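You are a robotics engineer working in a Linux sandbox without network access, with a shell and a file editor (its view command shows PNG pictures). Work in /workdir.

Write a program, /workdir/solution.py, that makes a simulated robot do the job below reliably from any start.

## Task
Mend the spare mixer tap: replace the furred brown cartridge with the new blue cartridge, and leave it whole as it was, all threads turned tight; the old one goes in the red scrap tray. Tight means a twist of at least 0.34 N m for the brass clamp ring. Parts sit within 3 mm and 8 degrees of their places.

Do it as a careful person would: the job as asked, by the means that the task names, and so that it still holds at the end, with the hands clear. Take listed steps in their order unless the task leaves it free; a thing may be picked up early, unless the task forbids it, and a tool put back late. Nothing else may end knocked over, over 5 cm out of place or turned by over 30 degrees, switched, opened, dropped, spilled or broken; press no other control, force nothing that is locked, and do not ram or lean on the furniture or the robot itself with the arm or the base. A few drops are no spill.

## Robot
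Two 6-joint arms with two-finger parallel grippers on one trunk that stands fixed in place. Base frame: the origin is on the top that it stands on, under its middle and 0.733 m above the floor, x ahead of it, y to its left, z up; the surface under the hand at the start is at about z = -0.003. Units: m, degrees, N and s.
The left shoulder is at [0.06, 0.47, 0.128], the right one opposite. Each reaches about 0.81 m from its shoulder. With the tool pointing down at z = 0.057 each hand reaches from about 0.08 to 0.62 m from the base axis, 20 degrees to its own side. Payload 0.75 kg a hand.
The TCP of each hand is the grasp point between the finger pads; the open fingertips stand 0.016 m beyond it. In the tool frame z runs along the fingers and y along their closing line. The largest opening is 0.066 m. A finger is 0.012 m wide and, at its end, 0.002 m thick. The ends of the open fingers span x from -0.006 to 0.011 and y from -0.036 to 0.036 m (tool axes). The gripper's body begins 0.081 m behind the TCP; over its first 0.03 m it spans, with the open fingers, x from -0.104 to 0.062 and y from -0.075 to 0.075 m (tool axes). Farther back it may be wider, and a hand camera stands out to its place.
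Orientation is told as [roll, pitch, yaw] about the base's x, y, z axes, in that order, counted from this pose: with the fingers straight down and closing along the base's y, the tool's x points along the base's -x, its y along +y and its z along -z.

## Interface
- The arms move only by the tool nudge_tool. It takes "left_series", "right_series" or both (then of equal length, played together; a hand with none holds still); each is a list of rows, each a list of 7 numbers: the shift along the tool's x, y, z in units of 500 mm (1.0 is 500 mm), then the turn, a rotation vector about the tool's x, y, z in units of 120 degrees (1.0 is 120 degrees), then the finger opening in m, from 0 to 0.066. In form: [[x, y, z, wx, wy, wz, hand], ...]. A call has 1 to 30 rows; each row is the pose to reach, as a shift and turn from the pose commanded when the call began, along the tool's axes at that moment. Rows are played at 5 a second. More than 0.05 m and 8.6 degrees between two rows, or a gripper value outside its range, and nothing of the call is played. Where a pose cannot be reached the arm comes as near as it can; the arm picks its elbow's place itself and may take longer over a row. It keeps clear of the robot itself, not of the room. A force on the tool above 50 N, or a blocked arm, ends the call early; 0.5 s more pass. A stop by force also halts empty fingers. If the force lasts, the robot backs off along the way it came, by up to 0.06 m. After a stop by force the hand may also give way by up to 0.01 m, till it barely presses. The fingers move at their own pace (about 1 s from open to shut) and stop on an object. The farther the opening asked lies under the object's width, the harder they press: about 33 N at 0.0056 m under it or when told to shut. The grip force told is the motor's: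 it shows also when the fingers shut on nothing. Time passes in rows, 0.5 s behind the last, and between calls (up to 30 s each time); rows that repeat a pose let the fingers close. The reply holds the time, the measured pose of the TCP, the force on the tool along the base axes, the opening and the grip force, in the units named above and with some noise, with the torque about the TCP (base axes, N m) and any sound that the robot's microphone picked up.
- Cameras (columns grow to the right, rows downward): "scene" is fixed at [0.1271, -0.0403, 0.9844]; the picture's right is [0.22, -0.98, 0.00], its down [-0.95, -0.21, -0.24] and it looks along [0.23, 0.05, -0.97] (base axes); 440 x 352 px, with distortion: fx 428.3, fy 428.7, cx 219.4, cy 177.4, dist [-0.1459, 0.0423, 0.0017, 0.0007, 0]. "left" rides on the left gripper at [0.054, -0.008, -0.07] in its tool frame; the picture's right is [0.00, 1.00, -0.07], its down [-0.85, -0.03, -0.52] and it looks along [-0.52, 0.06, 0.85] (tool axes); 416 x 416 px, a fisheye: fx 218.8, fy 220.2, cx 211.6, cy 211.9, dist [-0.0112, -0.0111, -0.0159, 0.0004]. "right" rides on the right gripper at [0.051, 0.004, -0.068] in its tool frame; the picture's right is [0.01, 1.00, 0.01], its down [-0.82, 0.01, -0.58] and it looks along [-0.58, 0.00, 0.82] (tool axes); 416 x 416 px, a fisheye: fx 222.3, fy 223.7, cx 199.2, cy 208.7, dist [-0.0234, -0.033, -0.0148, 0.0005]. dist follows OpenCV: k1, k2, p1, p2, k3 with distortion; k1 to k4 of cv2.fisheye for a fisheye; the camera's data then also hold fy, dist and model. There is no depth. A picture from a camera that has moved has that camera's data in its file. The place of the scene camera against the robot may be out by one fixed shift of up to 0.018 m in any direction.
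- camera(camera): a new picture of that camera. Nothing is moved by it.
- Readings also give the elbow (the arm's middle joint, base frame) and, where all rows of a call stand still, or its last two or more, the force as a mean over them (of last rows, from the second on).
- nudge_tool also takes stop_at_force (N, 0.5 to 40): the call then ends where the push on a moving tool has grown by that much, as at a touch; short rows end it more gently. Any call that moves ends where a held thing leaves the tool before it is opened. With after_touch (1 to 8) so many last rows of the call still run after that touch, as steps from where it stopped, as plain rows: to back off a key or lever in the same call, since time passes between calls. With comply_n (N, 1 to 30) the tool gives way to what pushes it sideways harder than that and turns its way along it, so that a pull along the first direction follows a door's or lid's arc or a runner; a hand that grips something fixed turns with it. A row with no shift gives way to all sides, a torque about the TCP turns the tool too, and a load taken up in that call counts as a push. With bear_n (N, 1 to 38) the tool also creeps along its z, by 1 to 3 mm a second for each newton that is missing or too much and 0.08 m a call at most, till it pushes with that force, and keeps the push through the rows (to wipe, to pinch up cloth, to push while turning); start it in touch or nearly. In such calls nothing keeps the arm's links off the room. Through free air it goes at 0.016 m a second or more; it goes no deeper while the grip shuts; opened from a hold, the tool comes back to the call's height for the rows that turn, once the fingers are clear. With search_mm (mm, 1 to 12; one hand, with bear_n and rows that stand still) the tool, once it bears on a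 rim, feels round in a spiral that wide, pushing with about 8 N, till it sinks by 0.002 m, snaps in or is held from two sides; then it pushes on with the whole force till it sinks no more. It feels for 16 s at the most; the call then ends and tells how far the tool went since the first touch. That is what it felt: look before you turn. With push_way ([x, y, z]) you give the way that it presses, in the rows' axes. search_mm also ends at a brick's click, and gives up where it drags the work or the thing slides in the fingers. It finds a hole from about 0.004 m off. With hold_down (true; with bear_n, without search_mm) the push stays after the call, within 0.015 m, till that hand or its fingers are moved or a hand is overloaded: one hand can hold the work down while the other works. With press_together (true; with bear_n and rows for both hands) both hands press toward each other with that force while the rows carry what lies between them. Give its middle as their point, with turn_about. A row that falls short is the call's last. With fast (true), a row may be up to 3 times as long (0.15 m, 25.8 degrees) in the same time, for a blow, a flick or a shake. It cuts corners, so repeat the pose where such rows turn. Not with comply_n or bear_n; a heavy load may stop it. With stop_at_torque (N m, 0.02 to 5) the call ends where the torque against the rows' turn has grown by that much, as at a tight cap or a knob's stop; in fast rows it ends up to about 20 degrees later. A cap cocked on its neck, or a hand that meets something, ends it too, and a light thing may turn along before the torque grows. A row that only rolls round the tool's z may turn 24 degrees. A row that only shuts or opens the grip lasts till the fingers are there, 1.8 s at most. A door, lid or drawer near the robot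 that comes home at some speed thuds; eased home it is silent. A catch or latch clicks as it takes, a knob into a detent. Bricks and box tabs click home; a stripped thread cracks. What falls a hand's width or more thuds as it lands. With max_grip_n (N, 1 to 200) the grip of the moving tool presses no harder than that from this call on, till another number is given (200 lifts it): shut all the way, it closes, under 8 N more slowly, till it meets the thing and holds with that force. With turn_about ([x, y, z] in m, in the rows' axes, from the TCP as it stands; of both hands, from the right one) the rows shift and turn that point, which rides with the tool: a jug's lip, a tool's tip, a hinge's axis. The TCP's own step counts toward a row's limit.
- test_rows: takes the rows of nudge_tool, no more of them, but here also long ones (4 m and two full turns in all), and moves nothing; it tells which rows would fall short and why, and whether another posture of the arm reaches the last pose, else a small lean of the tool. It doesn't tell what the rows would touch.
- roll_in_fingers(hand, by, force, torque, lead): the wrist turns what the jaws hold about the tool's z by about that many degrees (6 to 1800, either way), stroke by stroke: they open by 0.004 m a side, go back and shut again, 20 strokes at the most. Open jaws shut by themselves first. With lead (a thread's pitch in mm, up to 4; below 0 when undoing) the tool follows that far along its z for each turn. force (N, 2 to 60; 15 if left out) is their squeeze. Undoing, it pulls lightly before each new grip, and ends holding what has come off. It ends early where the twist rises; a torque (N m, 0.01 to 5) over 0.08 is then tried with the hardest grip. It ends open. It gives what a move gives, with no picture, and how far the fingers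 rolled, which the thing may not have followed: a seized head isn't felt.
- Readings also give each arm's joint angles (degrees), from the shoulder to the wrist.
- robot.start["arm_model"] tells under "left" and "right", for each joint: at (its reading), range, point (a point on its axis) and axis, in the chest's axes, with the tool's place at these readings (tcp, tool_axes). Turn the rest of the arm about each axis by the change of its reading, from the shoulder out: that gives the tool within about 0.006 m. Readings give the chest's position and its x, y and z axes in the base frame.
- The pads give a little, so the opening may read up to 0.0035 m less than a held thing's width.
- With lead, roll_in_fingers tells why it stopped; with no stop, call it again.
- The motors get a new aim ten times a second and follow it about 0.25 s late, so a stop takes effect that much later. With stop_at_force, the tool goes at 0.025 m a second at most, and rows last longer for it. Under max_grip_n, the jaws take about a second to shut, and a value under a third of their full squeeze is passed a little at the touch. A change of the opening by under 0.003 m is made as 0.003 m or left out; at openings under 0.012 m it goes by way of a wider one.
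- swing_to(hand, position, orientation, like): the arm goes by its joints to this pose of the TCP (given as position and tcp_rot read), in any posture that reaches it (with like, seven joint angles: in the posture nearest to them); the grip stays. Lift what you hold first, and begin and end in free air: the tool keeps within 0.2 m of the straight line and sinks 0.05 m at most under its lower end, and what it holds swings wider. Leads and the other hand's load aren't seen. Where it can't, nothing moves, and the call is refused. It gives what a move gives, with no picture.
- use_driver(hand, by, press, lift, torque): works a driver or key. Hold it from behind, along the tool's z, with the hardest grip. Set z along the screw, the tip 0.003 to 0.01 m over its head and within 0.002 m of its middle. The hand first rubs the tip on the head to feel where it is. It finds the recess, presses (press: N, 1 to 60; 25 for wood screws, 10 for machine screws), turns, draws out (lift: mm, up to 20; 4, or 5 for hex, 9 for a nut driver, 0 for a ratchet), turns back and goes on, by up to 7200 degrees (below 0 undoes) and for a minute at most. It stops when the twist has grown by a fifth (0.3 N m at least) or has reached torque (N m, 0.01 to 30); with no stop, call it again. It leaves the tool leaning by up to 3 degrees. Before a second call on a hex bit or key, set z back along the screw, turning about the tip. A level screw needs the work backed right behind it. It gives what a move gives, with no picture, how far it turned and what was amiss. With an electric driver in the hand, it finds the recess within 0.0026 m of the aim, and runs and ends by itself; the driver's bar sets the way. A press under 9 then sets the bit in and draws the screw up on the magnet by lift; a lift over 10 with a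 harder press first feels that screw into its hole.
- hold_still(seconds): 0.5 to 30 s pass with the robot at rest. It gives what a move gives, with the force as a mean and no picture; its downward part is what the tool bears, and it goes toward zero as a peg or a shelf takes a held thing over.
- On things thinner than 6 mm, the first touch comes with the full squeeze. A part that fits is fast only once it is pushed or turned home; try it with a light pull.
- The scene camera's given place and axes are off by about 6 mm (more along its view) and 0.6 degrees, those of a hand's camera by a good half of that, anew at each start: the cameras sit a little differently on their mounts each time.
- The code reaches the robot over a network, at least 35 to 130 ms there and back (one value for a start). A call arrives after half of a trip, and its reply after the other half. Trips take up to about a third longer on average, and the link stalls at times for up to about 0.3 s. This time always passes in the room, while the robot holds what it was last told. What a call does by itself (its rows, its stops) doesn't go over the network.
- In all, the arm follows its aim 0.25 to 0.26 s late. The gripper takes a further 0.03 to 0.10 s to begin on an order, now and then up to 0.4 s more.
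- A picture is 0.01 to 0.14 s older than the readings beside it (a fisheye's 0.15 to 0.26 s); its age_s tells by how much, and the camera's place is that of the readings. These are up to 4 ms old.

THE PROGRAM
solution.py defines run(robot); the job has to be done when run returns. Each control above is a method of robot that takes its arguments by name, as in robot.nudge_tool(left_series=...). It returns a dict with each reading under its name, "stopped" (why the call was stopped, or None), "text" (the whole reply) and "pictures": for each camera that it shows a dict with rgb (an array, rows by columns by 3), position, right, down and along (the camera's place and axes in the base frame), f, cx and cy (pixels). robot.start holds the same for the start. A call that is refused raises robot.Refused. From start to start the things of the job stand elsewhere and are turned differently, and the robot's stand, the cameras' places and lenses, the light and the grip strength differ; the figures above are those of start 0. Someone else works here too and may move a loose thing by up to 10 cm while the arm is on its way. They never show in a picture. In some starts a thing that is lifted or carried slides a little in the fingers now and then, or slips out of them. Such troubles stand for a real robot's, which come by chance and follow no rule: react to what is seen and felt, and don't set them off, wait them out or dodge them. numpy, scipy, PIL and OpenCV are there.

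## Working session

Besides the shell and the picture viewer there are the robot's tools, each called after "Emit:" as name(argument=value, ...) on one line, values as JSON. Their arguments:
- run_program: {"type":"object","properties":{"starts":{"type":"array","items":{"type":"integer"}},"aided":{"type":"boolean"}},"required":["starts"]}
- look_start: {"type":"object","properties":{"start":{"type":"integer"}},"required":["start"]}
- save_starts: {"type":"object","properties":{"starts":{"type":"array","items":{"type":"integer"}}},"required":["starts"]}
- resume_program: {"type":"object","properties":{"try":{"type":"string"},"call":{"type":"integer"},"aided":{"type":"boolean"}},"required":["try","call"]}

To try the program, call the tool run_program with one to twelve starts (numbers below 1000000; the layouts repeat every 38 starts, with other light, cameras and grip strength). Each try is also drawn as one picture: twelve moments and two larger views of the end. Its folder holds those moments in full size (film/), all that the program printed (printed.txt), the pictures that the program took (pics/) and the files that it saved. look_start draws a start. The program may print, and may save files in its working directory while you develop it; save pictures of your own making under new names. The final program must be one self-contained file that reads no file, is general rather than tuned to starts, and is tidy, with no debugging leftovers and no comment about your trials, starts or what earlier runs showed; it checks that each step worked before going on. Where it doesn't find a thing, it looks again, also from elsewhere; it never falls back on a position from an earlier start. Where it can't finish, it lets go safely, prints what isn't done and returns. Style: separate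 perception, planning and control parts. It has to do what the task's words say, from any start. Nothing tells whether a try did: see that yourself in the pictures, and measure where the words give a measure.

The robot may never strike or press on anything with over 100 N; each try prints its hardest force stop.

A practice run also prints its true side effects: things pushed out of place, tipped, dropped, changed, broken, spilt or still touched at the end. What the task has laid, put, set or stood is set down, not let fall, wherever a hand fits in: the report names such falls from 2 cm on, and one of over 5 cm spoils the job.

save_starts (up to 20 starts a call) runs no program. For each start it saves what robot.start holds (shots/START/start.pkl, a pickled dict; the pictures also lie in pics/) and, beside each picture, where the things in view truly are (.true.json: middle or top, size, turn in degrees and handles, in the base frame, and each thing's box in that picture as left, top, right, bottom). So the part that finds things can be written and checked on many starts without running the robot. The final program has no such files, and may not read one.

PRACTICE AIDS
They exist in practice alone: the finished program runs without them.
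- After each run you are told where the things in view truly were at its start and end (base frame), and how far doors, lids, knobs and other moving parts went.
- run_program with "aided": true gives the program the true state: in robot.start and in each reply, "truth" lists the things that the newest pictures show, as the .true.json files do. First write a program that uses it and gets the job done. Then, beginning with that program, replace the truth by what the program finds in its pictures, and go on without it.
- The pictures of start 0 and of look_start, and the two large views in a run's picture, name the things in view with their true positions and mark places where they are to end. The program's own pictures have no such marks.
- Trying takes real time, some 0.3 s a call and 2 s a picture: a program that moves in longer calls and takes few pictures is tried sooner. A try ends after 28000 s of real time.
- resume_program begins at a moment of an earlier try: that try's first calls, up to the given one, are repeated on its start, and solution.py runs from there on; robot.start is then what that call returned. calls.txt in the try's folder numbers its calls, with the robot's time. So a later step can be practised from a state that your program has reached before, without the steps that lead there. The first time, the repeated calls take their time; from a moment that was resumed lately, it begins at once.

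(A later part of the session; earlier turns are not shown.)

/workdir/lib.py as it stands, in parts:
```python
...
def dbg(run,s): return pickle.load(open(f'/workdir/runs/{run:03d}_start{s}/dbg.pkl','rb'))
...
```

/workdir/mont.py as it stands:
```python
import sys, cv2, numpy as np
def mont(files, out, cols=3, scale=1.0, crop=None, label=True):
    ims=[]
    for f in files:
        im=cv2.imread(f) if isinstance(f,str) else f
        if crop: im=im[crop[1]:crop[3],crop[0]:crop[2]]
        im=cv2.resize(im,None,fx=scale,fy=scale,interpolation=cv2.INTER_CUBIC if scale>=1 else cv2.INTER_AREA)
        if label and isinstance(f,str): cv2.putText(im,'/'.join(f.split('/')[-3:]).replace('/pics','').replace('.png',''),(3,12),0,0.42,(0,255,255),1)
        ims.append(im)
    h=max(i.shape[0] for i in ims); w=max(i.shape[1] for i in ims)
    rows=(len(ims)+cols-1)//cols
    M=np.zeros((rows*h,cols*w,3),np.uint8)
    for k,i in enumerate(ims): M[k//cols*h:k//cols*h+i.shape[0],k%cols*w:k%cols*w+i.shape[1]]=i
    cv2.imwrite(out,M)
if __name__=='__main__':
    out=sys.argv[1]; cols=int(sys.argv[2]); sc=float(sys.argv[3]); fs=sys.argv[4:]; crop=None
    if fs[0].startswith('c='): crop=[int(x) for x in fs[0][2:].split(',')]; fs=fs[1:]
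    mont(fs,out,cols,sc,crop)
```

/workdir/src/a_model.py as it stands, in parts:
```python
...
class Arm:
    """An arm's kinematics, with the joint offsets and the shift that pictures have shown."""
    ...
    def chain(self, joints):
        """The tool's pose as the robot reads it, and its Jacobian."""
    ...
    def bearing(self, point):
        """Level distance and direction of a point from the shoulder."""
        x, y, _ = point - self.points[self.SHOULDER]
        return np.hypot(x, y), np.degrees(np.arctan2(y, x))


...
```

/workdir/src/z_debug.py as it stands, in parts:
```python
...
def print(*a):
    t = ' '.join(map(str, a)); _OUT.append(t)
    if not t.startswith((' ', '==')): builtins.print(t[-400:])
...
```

```bash
cd /workdir && tail -n +26 runs/026_start0/dbg.txt | grep -v "^   tray None\|standing new cartridge None" | cut -c1-210
```

```text
== take off the lever (call 38, t 87.6, cpu 9)
   look#11 c45 l d[0.9 0.7 1.9][-0.  -0.2  0. ] tap[-0.3 -0.2]-0.2 [116  84]/[121  84] 
   slide c49 True n1 r0.53 to 157 slack[-2.3 -0.2] dev1.3: 150.7/-1.3 F[10.8, -14.4, 8.5]
   look#12 c51 l d[ 0.1  0.1 -0.2][-0. -0.  0.] tap[0.2 0. ]-0.1 [113  76]/[116  76] 
   slide c54 True n3 r0.53 to 123 slack[-2.3 -1.7] dev1.0: 137.3/-1.7 124.2/-2.7 120.4/-2.9 F[19.2, -25.3, 7.6]
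   look#13 c56 l d[-0.1 -0.1  0.1][-0.   0.   0.1] tap[0.2 0.2]0.0 [99 44]/[103  44] 
   settle n6 [ 0.4 -0.3 -2.8]
   grip lever True w41.8 ratio 0.972 [ 1.5 -0.  22. ] TRUE [  0.1   0.1 120.1] y0 t0
      !! call 67 t=124.0 pop 
   slide c69 True n5 r0.53 to 134 slack[-1.7 -1.7] dev0.5: 120.0/-1.9 120.1/-1.8 124.8/-1.7 130.3/-1.5 134.6/-1.2 F[-10.7, 15.1, -12.0]
   slide c71 True n2 r0.53 to 151 slack[-1.3 -1.7] dev0.5: 141.9/-0.9 152.9/-0.6 F[-16.7, 22.5, -11.1]
   look#14 c73 l d[ 0.1 -0.6  0.7][ 0.2  0.1 -0. ] tap[-0.4  0.2]0.3 held 0.54 d[ 0.3 -0.1  0.9] [100  77]/[114  77] | [  0.6  -0.5 152.7] y-1.3 t1.9 TRUE [  0.1   0.1 153.3] y0 t1
   look#15 c76 l d[-0.5  0.  -1.4][ 0.1 -0.1  0. ] tap[-0.1 -0.5]0.0 held 0.53 d[-1.2  0.5  0.9] [66 59]/[66 61] | [-103.9  141.4  145.8] y-5.8 t0.9 TRUE [-105.2  139.9  148.5] y-5 t2
   look#16 c79 l d[ 0.  -0.2 -0.5][-0.  -0.1  0.1] tap[0. 0.]0.0 held 0.53 d[-0.5 -0.3  0.6] [21 50]/[27 50] | [-100.   137.1   40. ] y-6.0 t5.0 TRUE [-101.5  136.6   41. ] y-5 t3
   settle n15 [-0.5  1.6 -8.7]
   slide c95 False n1 r0.35 to -15 slack[-1.3 -1.7] dev1.2: 47.0/-0.0 F[0.4, -2.2, 3.6]
   look#17 c100 l d[-0.2 -0.  -0.1][-0.   0.1 -0.1] tap[-0.1 -0.1]-0.1 held 0.52 d[ 0.1 -0.1 -0.3] [64 63]/[64 64] | [-103.8  139.3  152.3] y-5.9 t0.6 TRUE [-104.3  138.8  155.3] y-5 t3
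   look#18 c103 l d[-0.1  0.  -0.6][ 0.2 -0.1 -0.2] tap[0. 0.]0.0 held 0.55 d[0.  0.  0.1] [21 50]/[28 50] | [-102.8  138.    37.3] y-6.0 t1.9 TRUE [-103.4  137.8   40. ] y-5 t1
   slide c107 False n3 r0.35 to -15 slack[-1.3 -0.9] dev2.9: 32.4/-0.2 29.4/-0.2 27.7/-0.1 F[-2.8, 3.5, 2.3]
   look#19 c112 l d[-0.7 -0.3  0.5][-0.1  0.1 -0.1] tap[-0.  0.]-0.0 held 0.54 d[-0.   0.  -0.3] [64 59]/[64 60] | [-103.4  138.5  149.1] y-5.6 t0.7 TRUE [-103.4  137.8  151.4] y-5 t3
   look#20 c115 l d[ 0.3  0.1 -0.4][-0.  -0.   0.1] tap[0. 0.]0.0 held 0.55 d[ 0.1 -0.1  0.6] [16 49]/[21 49] | [-100.2  139.9   35.7] y-5.8 t0.5 TRUE [-100.3  139.5   39.1] y-5 t2
   slide c130 False n14 r0.35 to -15 slack[-1.3 -0.2] dev1.2: 30.9/-0.2 28.2/-0.1 25.2/-0.2 22.4/-0.1 19.5/0.0 15.2/-0.3 13.1/-0.2 10.2/-0.3 7.6/-0.2 4.7/-0.2 2.1/-0.1 -1.4/-0.3 -2.9/0.0 -3.0/0.4 F[-0.1, 2.0, 1
   slide c138 True n6 r0.35 to 34 slack[-2.  -0.2] dev2.5: 6.3/-1.7 11.6/-2.0 18.3/-2.1 24.2/-2.2 31.3/-2.0 35.0/-1.9 F[-1.2, -0.1, -7.4]
== take off the cover (call 138, t 191.4, cpu 13)
   look#21 c144 l d[0.1 0.4 1.6][ 0.  0. -0.] tap[ 0.2 -0.1]-0.0 [115  78]/[124  78] 
   slide c148 True n4 r0.53 to 119 slack[-2.  -1.2] dev0.5: 137.9/-0.9 131.2/-1.5 125.4/-2.0 112.8/-2.6 F[16.8, -23.2, 5.4]
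   look#22 c150 l d[-0.1  0.5 -2.7][0.2 0.2 0.1] tap[0.2 0.2]0.0 [108  42]/[108  42] 
   slide c154 True n4 r0.53 to 83 slack[-2.  -2.3] dev0.8: 102.0/-2.1 92.9/-2.5 86.3/-2.8 83.1/-2.7 F[17.0, -22.8, 2.9]
   look#23 c156 l d[ 0.1  0.  -0.3][-0.  -0.1  0.1] tap[0.1 0.2]0.1 [97 16]/[97 16] 
   grip cover True w54.0 ratio 0.977 [ 1.8 -0.  20.2] TRUE [ 0.2  0.3 78.1] y0 t0
      !! call 160 t=214.0 pop 
   slide c166 True n8 r0.53 to 92 slack[-2.1 -2.3] dev0.9: 78.0/-2.1 78.1/-2.2 81.5/-2.1 84.9/-2.2 89.3/-2.1 89.9/-2.2 90.8/-2.4 94.0/-2.4 F[-5.7, 5.7, -8.3]
   slide c176 True n10 r0.53 to 151 slack[-2.  -2.3] dev0.9: 97.7/-2.5 102.6/-2.6 105.1/-2.4 108.2/-2.3 116.2/-2.3 124.3/-2.2 131.0/-2.0 136.8/-1.6 143.1/-1.2 158.7/-0.7 F[-16.7, 23.0, -12.1]
   look#24 c178 l d[-0.1  0.1  0.5][-0.1 -0.  -0.1] tap[-0.1 -0.2]-0.2 held 0.56 d[-0.2 -0.1 -0.9] [107  80]/[112  80] | [  0.4   0.9 160. ] y0.1 t1.4 TRUE [ -0.7   1.3 158.2] y0 t1
   look#25 c181 l d[-1.  -0.1 -0.8][-0.1  0.  -0. ] tap[-0.2 -0.1]0.3 held 0.59 d[-0.   0.2  0.4] [106  58]/[107  58] | [ 55.  144.1 148.9] y-5.1 t0.9 TRUE [ 53.9 143.6 147.5] y-5 t1
   standing new cartridge [-31.1 122.1   0.2] y-28.4 t0.3 TRUE [-32.3 121.8  -0.5] y77 t0 0.48
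   look#26 c184 l d[ 0.2  0.2 -1.7][-0.  -0.2 -0. ] tap[ 0.2 -0. ]-0.1 held 0.43 d[ 0.  -0.  -0.2] [57 30]/[64 30] | [ 58.9 144.5  45.4] y-5.0 t2.0 TRUE [ 57.9 144.3  44.9] y-5 t2
   slide c205 False n20 r0.45 to -15 slack[-2.  -0.3] dev3.2: 24.7/-0.3 22.4/-0.2 19.8/-0.2 16.9/-0.1 13.8/-0.1 10.4/-0.2 6.5/-0.4 4.2/-0.4 2.1/-0.3 -0.0/-0.3 -0.2/-0.0 -0.7/0.3 -2.6/0.5 -3.2/0.9 F[5.0, -2.2, 2
   slide c213 True n6 r0.45 to 31 slack[-2.4 -0.3] dev2.7: 0.4/-2.2 5.9/-2.4 12.7/-2.4 19.1/-2.4 26.0/-2.4 31.2/-2.3 F[-1.6, 1.9, -8.2]
== undo the clamp ring (call 213, t 260.1, cpu 15)
   look#27 c219 l d[ 0.4 -1.   0.7][-0.   0.2 -0. ] tap[-0.3  0.2]-0.1 [116  64]/[128  64] 
   slide c225 True n4 r0.53 to 115 slack[-2.4 -1.5] dev0.6: 136.8/-1.2 128.6/-1.8 118.5/-2.4 110.1/-3.0 F[16.8, -25.0, 5.2]
   look#28 c227 l d[ 0.   0.5 -0.9][0. 0. 0.] tap[ 0.1 -0. ]0.0 [98 54]/[103  54] 
   slide c230 True n3 r0.53 to 90 slack[-2.4 -2.4] dev1.0: 99.6/-2.4 93.0/-2.8 87.5/-2.8 F[17.2, -23.3, 4.0]
   look#29 c232 l d[ 0.1 -0.1 -0. ][-0.  0. -0.] tap[ 0.1 -0. ]-0.0 [92 39]/[97 39] 
   look#30 c237 l d[-3.6  0.7 -0.3][ 0.2  0.1 -0.4] tap[-0.2 -0.1]0.1 [90 48]/[94 52] 
   settle n9 [-0.2  0.4 -0.5]
   grip clamp ring True w46.8 ratio 0.973 [-0.5 -0.  19.8] TRUE [ 0.2  0.3 83. ] y0 t0
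   slide c258 False n10 r0.53 to 62 slack[-2.4 -2.4] dev0.1: 86.5/-2.4 86.5/-2.3 86.4/-2.2 86.3/-1.9 86.3/-1.8 86.2/-1.6 86.2/-1.3 86.1/-1.2 86.0/-1.0 86.0/-0.8 F[9.6, -12.8, 15.8]
   roll 24 True yaw -150.1 T0.11 z112.7 lead[ 0.1 -0.6  0.1  0.1 -0.6  0.7]
   roll 240 True yaw 89.0 T0.04 z113.5 lead[-0.2 -2.4 -0.3 -0.3  0.4  0.7]
   look#31 c266 l d[-0.6 -1.9  0.1][ 0.2 -0.2 -0.4] tap[1.4 0.9]0.8 [95 49]/[99 53] 
   settle n15 [  0.2   0.5 -12.9]
   grip clamp ring True w45.6 ratio 0.948 [-0.2 -0.  31.9] TRUE [ 0.2 -0.3 84. ] y-104 t0
   roll 240 True yaw 65.3 T0.06 z126.2 lead[-0.3 -2.3 -0.4 -0.1  0.1  0.9]
   look#32 c289 l d[-0.2  0.5  0.6][-0.1 -0.1 -0.3] tap[ 0.6 -0.1]0.1 [99 55]/[104  61] 
   settle n15 [ -1.1  -1.7 -14.3]
   grip clamp ring True w45.6 ratio 0.948 [-1.4 -0.  33.4] TRUE [-0.8 -0.1 85. ] y134 t0
   roll 240 True yaw 65.3 T0.07 z127.6 lead[-0.4 -2.3 -0.5 -0.3  0.5  1. ]
   look#33 c312 l d[-0.1 -0.2 -0.2][-0.   0.1 -0.2] tap[0.9 0.2]0.0 [106  59]/[117  63] 
   settle n15 [  0.2   0.6 -14.6]
   grip clamp ring True w45.8 ratio 0.952 [ 0.3 -0.  33.2] TRUE [ 0.2 -0.3 86. ] y14 t0
   roll 240 True yaw 65.6 T0.07 z127.7 lead[-0.2 -2.3 -0.5 -0.1 -0.2  0.9]
   look#34 c335 l d[ 0.  -0.1  0. ][-0.  -0.1 -0.3] tap[0.5 0.2]0.4 [100  58]/[104  61] 
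   settle n15 [  0.3   0.7 -16.2]
   grip clamp ring True w45.6 ratio 0.948 [-0.3 -0.  35.1] TRUE [ 0.2 -0.3 86.9] y-106 t0
   roll 240 True yaw 65.5 T0.03 z129.4 lead[-0.3 -2.3 -0.5 -0.2  0.1  0.7]
   look#35 c358 l d[-0.   0.9  0.6][-0.   0.  -0.3] tap[ 0.7 -0.2]-0.2 [96 60]/[105  65] 
   settle n15 [ -0.5   0.7 -14.8]
   grip clamp ring True w45.8 ratio 0.952 [-1.1 -0.  33.7] TRUE [ 0.3  0.7 87.9] y134 t0
   roll 240 True yaw 66.1 T0.0 z128.9 lead[-0.3 -2.2 -0.4 -0.2 -0.1  0.5]
   look#36 c381 l d[-0.2  0.6 -0. ][-0.1 -0.  -0.1] tap[ 0.9 -0.3]0.0 [102  58]/[105  64] 
   settle n15 [  0.4  -0.1 -15.5]
   grip clamp ring True w45.6 ratio 0.948 [-0.3 -0.  34.7] TRUE [ 0.3  0.7 87.9] y14 t0
   roll 240 True yaw 65.9 T0.05 z129.6 lead[-0.2 -2.4 -0.2 -0.3 -0.4  0.2]
== take off the clamp ring (call 406, t 455.2, cpu 16)
   look#37 c411 l d[3.4 1.  0.1][ 0.  -0.4  0.1] tap[ 0.6 -0. ]-0.1 [120  76]/[129  76] 
   settle n15 [  0.8  -1.1 -14.6]
   slide c427 False n1 r0.53 to 117 slack[-2.4 -2.4] dev1.5: 163.2/-0.6 F[-0.8, -0.5, 2.8]
   settle n6 [-0.3  0.4 -1.3]
   grip clamp ring True w45.6 ratio 0.948 [ 2.7 -0.  19.7] TRUE [ 0.3  0.7 87.9] y-106 t0
   slide c441 True n6 r0.53 to 103 slack[-2.5 -2.4] dev0.7: 89.2/-2.6 90.0/-2.6 94.5/-2.6 96.4/-2.5 100.0/-2.5 103.1/-2.5 F[-5.8, 6.9, -9.3]
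   slide c449 True n8 r0.53 to 151 slack[-1.9 -2.4] dev1.3: 105.8/-2.5 110.2/-2.4 115.7/-2.3 121.8/-2.1 128.5/-1.9 138.7/-1.6 148.3/-1.1 155.7/-0.4 F[-16.9, 23.3, -11.7]
   look#38 c451 l d[ 1.1 -0.4  1. ][-0.1  0.  -0. ] tap[ 0.2 -0.1]-0.3 held 0.50 d[0.5 0.3 3.4] [111  70]/[117  70] | [  0.3   1.  153.3] y0.2 t0.9 TRUE [  0.3   0.7 152.4] y-105 t2
   look#39 c454 l d[-0.2 -0.7 -1.2][-0.1  0.2  0.1] tap[ 0.1 -0.2]0.3 held 0.57 d[0.5 0.1 0.9] [87 59]/[91 59] | [  2.4 212.3 150.5] y-6.0 t0.3 TRUE [  1.8 211.7 149.4] y-111 t1
   standing new cartridge [-34.6 122.4  -0.1] y-20.3 t0.1 TRUE [-35.2 121.3  -0.5] y76 t0 0.58
   look#40 c457 l d[ 0.3  0.4 -0.6][-0.  -0.1  0.1] tap[ 0.6 -0.2]-0.2 held 0.62 d[-0.2  0.2  0.1] [58 33]/[60 33] | [  6.  211.8  45.5] y-5.6 t2.0 TRUE [  5.6 210.3  44.9] y-111 t3
   slide c476 False n17 r0.37 to -15 slack[-1.9 -0.2] dev3.4: 33.9/-0.2 32.3/-0.2 29.4/-0.0 25.8/-0.1 23.3/-0.1 20.4/-0.2 17.7/-0.2 15.2/-0.2 11.2/-0.3 8.9/-0.2 6.0/-0.3 3.9/-0.1 3.4/0.3 2.6/0.7 F[-0.8, 0.4, 19
   slide c482 True n4 r0.37 to 30 slack[-2.  -0.2] dev2.6: 12.9/-1.9 19.3/-2.0 26.0/-2.0 30.3/-2.0 F[-2.6, 0.9, -9.7]
== put the old cartridge in the tray (call 482, t 524.2, cpu 18)
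   look#41 c490 r d[ 0.2 -0.3  1. ][ 0.2 -0.   0.1] tap[-0.2  0.3]0.2 [97 56]/[102  56] 
   slide c494 True n1 r0.61 to 142 slack[-2.3 -0.2] dev0.9: 128.3/-2.4 F[16.5, 28.4, 7.6]
   look#42 c496 r d[ 0.1 -0.1 -0.8][-0.  -0.   0.1] tap[0.1 0. ]0.2 [94 51]/[99 51] 
   slide c499 True n3 r0.61 to 93 slack[-2.3 -2.6] dev1.1: 109.9/-2.6 94.9/-3.2 93.1/-3.2 F[17.8, 32.9, 4.2]
   look#43 c501 r d[ 0.7 -0.2 -0. ][-0.  -0.1  0.1] tap[0.1 0. ]0.0 [77 35]/[88 35] 
   grip old cartridge True w29.2 ratio 0.951 [10.4  0.  40.1] TRUE [ 0.3  0.7 69.8] y0 t0
   slide c509 True n5 r0.61 to 84 slack[-2.1 -2.6] dev0.4: 72.9/-2.3 75.7/-2.1 80.1/-2.0 82.4/-1.8 84.9/-1.7 F[-7.8, -15.0, -9.3]
   slide c511 True n2 r0.61 to 105 slack[-1.7 -2.6] dev0.6: 94.2/-1.2 109.0/-0.6 F[-15.2, -27.2, -9.3]
   look#44 c513 r d[-0.6 -0.   0.7][-0.  0. -0.] tap[-0.2 -0.2]-0.1 held 0.53 d[ 0.3  0.  -0. ] [92 51]/[98 51] | [ -0.    0.3 109.7] y-0.3 t1.6 TRUE [ -0.8  -0.1 108.9] y0 t1
   look#45 c516 r d[-1.2  4.5  2.3][-0.3  0.1 -0.3] tap[-0.2 -3.6]-0.1 held 0.54 d[ 0.1  0.  -0.2] [79 37]/[96 37] | [  24.7 -203.   101.7] y2.7 t1.0 TRUE [  26.3 -209.2   99.1] y4 t1
   tray ('[  21.  -205.6    0. ] y4.0 t0.0', array([48.8, 60.9])) [  21.3 -210.7   11.7]
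   standing new cartridge [-34.9 129.5   2.2] y-26.9 t0.1 TRUE [-35.2 121.3  -0.5] y76 t0 0.44
   look#46 c519 r d[ 2.7 -2.8 -4.2][ 0.4 -0.3  0.3] tap[-0.   2.9]0.2 held 0.57 d[-0.   0.2  0.1] [82 28]/[97 28] | [  26.  -208.7   51.6] y3.2 t2.7 TRUE [  24.2 -211.    53.2] y5 t4
   slide c524 False n3 r0.47 to -11 slack[-1.7 -1.4] dev1.8: 45.9/-0.1 43.0/-0.3 42.1/-0.3 F[-4.4, -6.1, 2.4]
   look#47 c529 r d[-1.9  2.1  3. ][-0.4  0.3 -0.3] tap[ 0.  -3.5]-0.1 held 0.53 d[ 0.5 -0.2  1.2] [80 40]/[93 40] | [  18.3 -203.   101.7] y3.6 t1.2 TRUE [  19.5 -208.5  100.1] y7 t1
   tray ('[  20.7 -205.6    0. ] y4.4 t0.0', array([48.1, 60.8])) [  21.3 -210.7   11.7]
   standing new cartridge [-34.7 132.3   0.8] y-33.2 t0.1 TRUE [-35.2 121.3  -0.5] y76 t0 0.45
   look#48 c532 r d[ 1.  -1.1 -3.9][-0.5 -0.5  0.4] tap[0.4 1. ]-0.1 held 0.56 d[0.2 0.2 0. ] [60 20]/[61 20] | [  22.4 -207.4   40.9] y4.5 t0.7 TRUE [  22.2 -211.8   42.5] y7 t3
   slide c550 False n16 r0.47 to -11 slack[-1.7 -0.3] dev2.1: 32.7/-0.2 29.9/-0.1 27.3/-0.1 23.8/-0.1 20.1/-0.2 17.3/-0.3 15.0/-0.3 12.2/-0.3 9.2/-0.3 6.2/-0.2 3.3/-0.2 2.5/0.0 2.3/0.3 1.9/0.6 F[3.0, 2.4, 13.6]
   slide c561 True n9 r0.47 to 70 slack[-2.4 -0.3] dev2.9: 24.3/-2.0 27.9/-2.4 34.7/-2.5 41.7/-2.4 48.4/-2.3 54.5/-2.4 61.7/-2.3 68.6/-2.4 71.0/-2.3 F[-0.5, -1.0, -9.2]
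== put in the new cartridge (call 561, t 602.8, cpu 20)
   look#49 c568 l d[ 0.8 -3.1  1. ][ 0.   0.3 -0.1] tap[-0.5  2.2]0.1 [83 80]/[86 83] 
   standing new cartridge [-34.5 123.    0.8] y-23.0 t0.1 TRUE [-35.2 121.3  -0.5] y76 t0 0.61
   standing new cartridge [-34.4 122.8   0.4] y-19.1 t0.1 TRUE [-35.2 121.3  -0.5] y76 t0 0.62
   look#50 c574 l d[ 0.1  0.6 -0.4][ 0.2 -0.2  0. ] tap[ 0.2 -0.1]-0.0 [66 37]/[67 37] 
   standing new cartridge [-34.8 122.7   0.2] y-15.1 t0.1 TRUE [-35.2 121.3  -0.5] y76 t0 0.64
   slide c589 True n13 r0.41 to 20 slack[-2.  -0.1] dev0.9: 77.6/-0.3 73.4/0.0 68.2/-0.3 63.7/-0.3 59.2/-0.1 54.0/-0.1 49.2/-0.2 44.3/-0.1 39.6/-0.1 34.5/-0.1 29.1/-0.1 24.2/-0.0 20.3/-0.2 F[3.0, -1.4, 6.0]
   look#51 c591 l d[ 0.4  0.2 -0.5][ 0.1 -0.2 -0.1] tap[0. 0.]0.0 [38 15]/[44 15] 
   standing new cartridge [-34.3 122.8  -0.5] y-15.1 t0.3 TRUE [-35.2 121.3  -0.5] y76 t0 0.60
   grip new cartridge True w29.2 ratio 0.951 [ 2.5  0.  36.8] TRUE [-35.2 121.3  -0.5] y76 t0
   look#52 c597 l d[ 0.3 -0.5  0.4][ 0.   0.3 -0.1] tap[0.2 0.1]-0.1 held 0.46 d[-0.7 -0.2  3.3] [113  50]/[117  50] | [-0.9 -0.5 99.9] y-9.9 t0.4 TRUE [-0.8 -0.1 99.1] y81 t1
   slide c600 True n1 r0.53 to 100 slack[-2.  -0.1] dev1.1: 97.8/-0.8 F[9.6, -10.4, 6.7]
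   look#53 c602 l d[ 0.7  0.3 -0.1][ 0.1  0.  -0. ] tap[0.1 0.1]-0.1 held 0.47 d[-0.1  0.1  0.1] [114  50]/[119  50] | [ 1.6 -0.2 97.6] y-9.6 t0.5 TRUE [ 1.2 -0.4 97.2] y81 t1
   settle n7 [ 0.3  0.1 -0.5]
   slide c629 False n20 r0.53 to 65 slack[-2.  -0.5] dev0.5: 89.1/-0.4 86.6/-0.4 85.8/-0.5 82.9/-0.5 80.9/-0.5 79.4/-0.5 79.4/-0.5 78.0/-0.5 74.9/-0.5 72.9/-0.4 72.9/-0.4 72.9/-0.2 72.9/0.2 73.0/0.4 F[-7.1, 11.
   slide c637 True n6 r0.53 to 144 slack[-1.2 -0.5] dev1.0: 101.4/-1.5 108.1/-1.3 115.7/-1.2 124.1/-1.1 133.5/-0.8 145.9/-0.6 F[-16.1, 21.6, -9.5]
   look#54 c639 l d[-0.2 -0.2  1.2][-0.1 -0.  -0. ] tap[-0.3 -0.1]-0.0 [124  70]/[132  70] 
== turn the new cartridge onto its key (call 639, t 675.9, cpu 22)
   look#55 c645 l d[-0.8 -0.5  0.2][-0.3  0.2 -0. ] tap[-0.3  0.3]-0.1 [108  66]/[120  66] 
   settle n15 [-0.9  1.  11.5]
   look#56 c662 l d[-0.1  0.2  0.2][ 0. -0.  0.] tap[-0.1  0.2]0.0 [115  66]/[125  66] 
   slide c668 True n6 r0.53 to 98 slack[-1.2 -2.6] dev1.0: 126.5/-1.7 117.6/-2.4 108.9/-2.6 103.6/-2.9 99.4/-2.9 97.5/-2.6 F[17.3, -22.1, 3.9]
   look#57 c670 l d[ 0.2  0.5 -0.4][-0.1 -0.  -0.1] tap[0.1 0.1]-0.1 [95 47]/[101  47] 
   settle n15 [ -0.2   0.4 -17.9]
   look#58 c688 l d[ 0.2  2.1 -0.8][0.3 0.1 0.5] tap[ 0.2 -0. ]-0.0 [114  50]/[117  58] 
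   settle n15 [  0.1  -0.4 -11.2]
   grip cartridge in the bore False w19.9 ratio 0.648 [ 1.7 -0.1 40.2] TRUE [-0.7  0.8 72.8] y81 t1
Stopped because the fingers did not find the cartridge in the bore. Not done: turn the new cartridge onto its key, put on the clamp ring, tighten the clamp ring, put on the cover, put on the lever, take the han
END calls 708 pics 59 t 739.4
```

```bash
cd /workdir && cat > t2.py <<'EOF'
from lib import *
for s in (0,30,24):
    D=dbg(26,s)
    for side in ('left','right'):
        A=Arm(D['start'],side); C=[c for c in D['calls'] if c['side']==side]
        if len(C)<100: continue
        tau=np.array([-A.chain(c['q'])[1].T@np.r_[c['F'],c['T']] for c in C]); L=np.array([c['c']-c['q'] for c in C]); Q=np.array([c['q'] for c in C]); dq=np.degrees(np.diff(Q,axis=0)); r=np.array([A.bearing(c['p'])[0] for c in C])[1:]
        print(s,side)
        for j in range(6):
            k,b=np.polyfit(L[:,j],tau[:,j],1); l=np.degrees(L[1:,j]); up=(dq[:,j]>0.1); dn=dq[:,j]<-0.1; big=np.abs(dq[:,j])>2
            f=lambda m: np.percentile(l[m],[10,50,90]) if m.sum()>2 else None
            print(' ',j,f'k {k:.0f} b {b:.2f} res {np.std(tau[:,j]-k*L[:,j]-b):.2f}','hi',f(up&~big),f(up&big),'lo',f(dn&~big),f(dn&big))
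EOF
python t2.py; grep -v "^   tray\|standing new" runs/026_start24/dbg.txt | tail -22 | cut -c1-220;  grep -v "^   tray\|standing new" runs/026_start30/dbg.txt | tail -18 | head -9| cut -c1-220
```

```text
0 left
  0 k 65 b -0.00 res 0.34 hi [-0.22  0.05  0.17] [0.07 0.14 0.28] lo [-0.22 -0.12  0.01] [-0.39 -0.23 -0.1 ]
  1 k 40 b 0.82 res 2.70 hi [-1.03 -0.28 -0.09] [-0.51 -0.12 -0.  ] lo [-2.76 -2.1  -0.56] [-2.37 -1.73 -1.12]
  2 k 322 b 2.08 res 2.92 hi [-0.52 -0.    0.45] [-0.38  0.11  0.5 ] lo [-1.28 -0.71 -0.28] [-1.44 -0.97 -0.53]
  3 k 17 b -0.00 res 0.15 hi [-0.17  0.05  0.27] [0.21 0.27 0.45] lo [-0.15 -0.01  0.14] [-0.35 -0.24 -0.18]
  4 k -142 b 0.07 res 2.55 hi [-0.22  0.1   0.59] [0.01 0.23 0.66] lo [-0.7  -0.17  0.2 ] [-0.88 -0.32  0.12]
  5 k 3 b 0.00 res 0.03 hi [-0.2   0.08  0.29] [0.02 0.36 0.87] lo [-0.39 -0.1   0.13] [-0.66 -0.33 -0.06]
30 right
  0 k 90 b 0.06 res 0.29 hi [-0.04  0.05  0.21] [0.1  0.25 0.3 ] lo [-0.14  0.04  0.21] [-0.16 -0.08  0.02]
  1 k 167 b 3.09 res 1.73 hi [-0.37 -0.16  0.01] [-0.27 -0.09  0.04] lo [-2.6  -2.35 -0.73] [-2.35 -1.94 -1.67]
  2 k 341 b 2.13 res 1.65 hi [-0.19  0.15  0.35] [-0.23  0.09  0.28] lo [-1.06 -0.78 -0.48] [-1.31 -1.05 -0.81]
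  3 k 21 b -0.02 res 0.15 hi [-0.11  0.04  0.19] [0.11 0.14 0.22] lo [-0.1   0.08  0.18] None
  4 k 2 b 0.19 res 1.21 hi [-0.13  0.2   0.48] [0.1  0.31 0.57] lo [-0.56 -0.23  0.11] [-0.39 -0.14  0.28]
  5 k 3 b -0.00 res 0.03 hi [-0.23  0.04  0.34] [0.26 0.5  0.81] lo [-0.21  0.01  0.22] [-0.92 -0.46 -0.27]
24 left
  0 k 69 b -0.04 res 0.43 hi [-0.23  0.11  0.17] [0.08 0.12 0.17] lo [-0.2  -0.1  -0.04] [-0.51 -0.17 -0.08]
  1 k 36 b 0.44 res 2.75 hi [-1.59 -0.33 -0.08] [-0.57 -0.32  0.08] lo [-2.82 -2.07 -0.76] [-2.79 -2.26 -1.2 ]
  2 k 246 b 1.48 res 3.38 hi [-0.73 -0.09  0.29] [-0.22  0.13  0.32] lo [-1.04 -0.61 -0.02] [-1.54 -0.94 -0.42]
  3 k 10 b -0.00 res 0.14 hi [-0.14  0.03  0.26] [0.13 0.15 0.36] lo [-0.22 -0.06  0.14] [-0.38 -0.27 -0.06]
  4 k -123 b -0.14 res 2.81 hi [-0.32  0.05  0.44] [-0.04  0.37  0.76] lo [-0.73 -0.18  0.22] [-0.71 -0.32  0.07]
  5 k 2 b -0.00 res 0.04 hi [-0.21  0.07  0.28] [0.06 0.34 0.77] lo [-0.28 -0.05  0.13] [-0.62 -0.35 -0.14]

Traceback (most recent call last):
  File "solution.py", line 1552, in run
    try: _run(r)
         ~~~~^^^
  File "solution.py", line 1448, in run
    job.give_up()
    ~~~~~~~~~~~^^
  File "solution.py", line 1437, in give_up
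    self.use(None)
    ~~~~~~~~^^^^^^
  File "solution.py", line 1166, in use
    self.rise(self.active)
    ~~~~~~~~~^^^^^^^^^^^^^
  File "solution.py", line 1178, in rise
    hand.move(above)
    ~~~~~~~~~^^^^^^^
  File "solution.py", line 998, in move
    raise Failure(f"a place is out of the {self.side} arm's reach")
<run_path>.Failure: a place is out of the right arm's reach

END calls 529 pics 47 t 572.1
   look#37 c397 r d[-0.5  0.3 -1.1][ 0.2 -0.   0.2] tap[0. 0.]0.0 held 0.53 d[ 0.3  0.2 -0.2] [24 66]/[26 68] | [-145.9  -51.8  153.9] y43.5 t1.8 TRUE [-146.4  -52.8  153.5] y143 t1
   look#38 c400 r d[-1.   0.2 -1.1][ 0.1 -0.1  0.1] tap[0. 0.]0.0 held 0.57 d[ 0.1 -0.2 -0.1] [ 4 25]/[ 4 25] | [-145.4  -51.    29.7] y43.6 t0.4 TRUE [-146.6  -51.9   29.9] y143 t1
   slide c413 False n13 r0.35 to -14 slack[-2.5 -0.1] dev1.1: 27.0/-0.2 23.9/-0.2 21.6/-0.0 18.5/0.1 15.5/-0.0 12.4/-0.0 9.4/-0.0 6.3/-0.2 3.9/-0.1 0.9/-0.2 -1.1/-0.1 -1.3/0.4 -1.4/0.8 F[0.2, 1.4, 24.3]
   slide c419 True n4 r0.35 to 21 slack[-2.  -0.1] dev1.3: 6.7/-1.9 13.2/-2.0 19.8/-1.9 22.2/-2.0 F[-2.2, -1.7, -10.2]
== put the old cartridge in the tray (call 419, t 438.3, cpu 15)
   look#39 c425 r d[ 0.2 -0.6  1.2][-0.1  0.1 -0.1] tap[-0.1  0.1]0.0 [133  43]/[134  43] 
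   slide c430 True n3 r0.44 to 141 slack[-2.  -0.2] dev2.0: 149.5/-0.4 143.7/-0.3 141.5/-0.4 F[-4.4, -5.2, 0.0]
   look#40 c432 r d[ 0.3 -0.  -0.1][-0.1  0.1 -0. ] tap[0.2 0. ]-0.1 [127  42]/[129  42] 
   slide c443 True n11 r0.44 to 93 slack[-2.  -0.2] dev0.8: 138.3/-0.3 133.9/-0.2 128.9/-0.2 124.4/-0.3 119.2/-0.2 114.3/-0.0 109.6/-0.1 104.7/-0.2 100.6/-0.2 95.2/-0.4 92.5/-0.3 F[3.2, 3.2, 5.2]
```

```bash
cd /workdir && cat > sec.sh <<'EOF'
#!/bin/bash
# sec.sh RUN START 'section text' [width]: print one step of a debug log
awk -v k="$3" '/^==/{on=index($0,k)>0} on' /workdir/runs/$(printf %03d $1)_start$2/dbg.txt | grep -v "^   tray None\|standing new cartridge None" | sed 's/  */ /g; s/\[ /[/g' | cut -c1-${4:-230}
EOF
chmod +x sec.sh; ./sec.sh 26 24 "old cart" | head -16; ./sec.sh 26 30 "old cart" | sed -n 6,10p; grep -h "grip" runs/026_start{30,24}/dbg.txt | cut -c1-110; grep -h -B1 -A1 "pop" runs/026_start{30,24}/dbg.txt | grep slide | cut -c1-250
```

```text
== put the old cartridge in the tray (call 522, t 556.7, cpu 21)
 look#46 c529 r d[0.1 0.7 0.4][0.2 0. 0.2] tap[-34.9 107.6]22.2 [1 43]/[99 57] [16 43]/[109 57] [75 43]/[79 54] 
Stopped because a place is out of the right arm's reach. Not done: put the old cartridge in the tray, put in the new cartridge, turn the new cartridge onto its key, put on the clamp ring, tighten the clamp ring, put on the cover, 
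Traceback (most recent call last):
 File "solution.py", line 1445, in run
 step()
 ~~~~^^
 File "solution.py", line 1543, in g
 print(f'== {n} (call {j.left.robot.n}, t {j.left.robot.t}, cpu {time.process_time():.0f})'); f()
 ~^^
 File "solution.py", line 1097, in <lambda>
 ("put the old cartridge in the tray", lambda: self.remove(self.right, OLD, self.scrap)),
 ~~~~~~~~~~~^^^^^^^^^^^^^^^^^^^^^^^^^^^^^
 File "solution.py", line 1315, in remove
 self.carry(hand, part, deliver)
 ~~~~~~~~~~^^^^^^^^^^^^^^^^^^^^^
Stopped because the old cartridge is stuck. Not done: put the old cartridge in the tray, put in the new cartridge, turn the new cartridge onto its key, put on the clamp ring, tighten the clamp ring, put on the cover, put on the le
 look#42 c467 r d[-0.7 0.5 -0.5][-0.2 -0.1 -0. ] tap[-0.6 -0.4]0.1 held 0.50 d[-0.5 -0.2 0.7] [117 49]/[117 51] | [103.3 -57.6 149.9] y44.0 t1.2 TRUE [101.1 -57.9 151.1] y43 t0
   grip lever True w42.1 ratio 0.968 [ 2.4 -0.  17.9] TRUE [ -0.    0.7 119.2] y-0 t0
   grip cover True w54.8 ratio 0.980 [ 1.7 -0.  20.8] TRUE [-0.5  0.4 77.7] y-0 t0
   grip clamp ring True w46.5 ratio 0.955 [ 0.4 -0.  17.4] TRUE [-0.5  0.4 84. ] y-164 t0
   grip clamp ring True w47.5 ratio 0.976 [ 0.8 -0.  17.9] TRUE [-0.5 -0.1 85.9] y99 t0
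   grip clamp ring True w47.5 ratio 0.976 [ 0.2 -0.  18.2] TRUE [-0.5  0.4 86.9] y-21 t0
   grip clamp ring True w47.5 ratio 0.976 [-0.4 -0.  19.2] TRUE [-0.5  0.4 87.9] y-142 t0
   grip clamp ring True w47.9 ratio 0.984 [ 0.4 -0.  20.4] TRUE [-0.5  0.4 88.8] y97 t0
   grip clamp ring True w47.9 ratio 0.984 [-0.4 -0.  18.9] TRUE [-0.5  0.4 88.8] y-24 t0
   grip clamp ring True w47.9 ratio 0.984 [ 0.7  0.  20.7] TRUE [-0.5 -0.1 88.8] y-146 t0
   grip clamp ring True w47.5 ratio 0.976 [ 1.9 -0.  18.3] TRUE [-0.5 -0.1 88.8] y93 t0
   grip old cartridge True w29.5 ratio 0.949 [ 1.1 -0.  38.8] TRUE [-0.5  0.4 70. ] y-0 t0
   grip lever True w44.1 ratio 0.971 [ 2.4 -0.  20.3] TRUE [  0.2   0.  120.3] y0 t0
   grip cover True w56.6 ratio 0.970 [ 4.  -0.  21.5] TRUE [ 0.3 -0.1 78.6] y0 t0
   grip clamp ring True w49.3 ratio 0.970 [-1.1 -0.  32.2] TRUE [ 0.3 -0.1 84.6] y-150 t0
   grip clamp ring True w48.4 ratio 0.953 [-1.2 -0.  32.8] TRUE [ 0.3 -0.1 85.6] y109 t0
   grip clamp ring True w48.4 ratio 0.953 [-2.  -0.  35.4] TRUE [ 0.3 -0.1 87.4] y-12 t0
   grip clamp ring True w48.6 ratio 0.957 [-2.3 -0.  30.7] TRUE [ 0.3 -0.1 88.3] y-132 t0
   grip clamp ring True w48.4 ratio 0.953 [ 0.1 -0.  30.2] TRUE [-0.6 -0.1 88.3] y108 t0
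   grip clamp ring True w48.4 ratio 0.953 [-1.3 -0.  35.6] TRUE [-0.6 -0.1 88.3] y-13 t0
   grip clamp ring True w48.4 ratio 0.953 [ 0.2 -0.  31.7] TRUE [-0.6 -0.1 88.3] y-131 t0
   grip clamp ring True w48.4 ratio 0.953 [ 2.2  0.  22. ] TRUE [-0.6 -0.1 88.3] y108 t0
   slide c70 True n7 r0.45 to 133 slack[-2.1 -0.4] dev1.1: 120.0/-2.0 122.9/-1.9 124.9/-1.9 125.9/-2.0 129.1/-2.0 131.5/-2.1 133.2/-2.1 F[-2.5, -3.9, -8.7]
   slide c60 True n6 r0.56 to 133 slack[-2.  -0.2] dev1.0: 120.1/-1.8 120.1/-1.8 123.8/-2.0 128.2/-1.9 130.1/-1.8 133.2/-1.6 F[-9.5, 12.9, -10.6]
   slide c125 True n7 r0.56 to 91 slack[-2.5 -2.7] dev0.7: 78.0/-2.4 80.8/-2.4 83.1/-2.5 83.6/-2.5 86.9/-2.5 88.8/-2.6 91.2/-2.6 F[-2.2, 3.2, -8.8]
```

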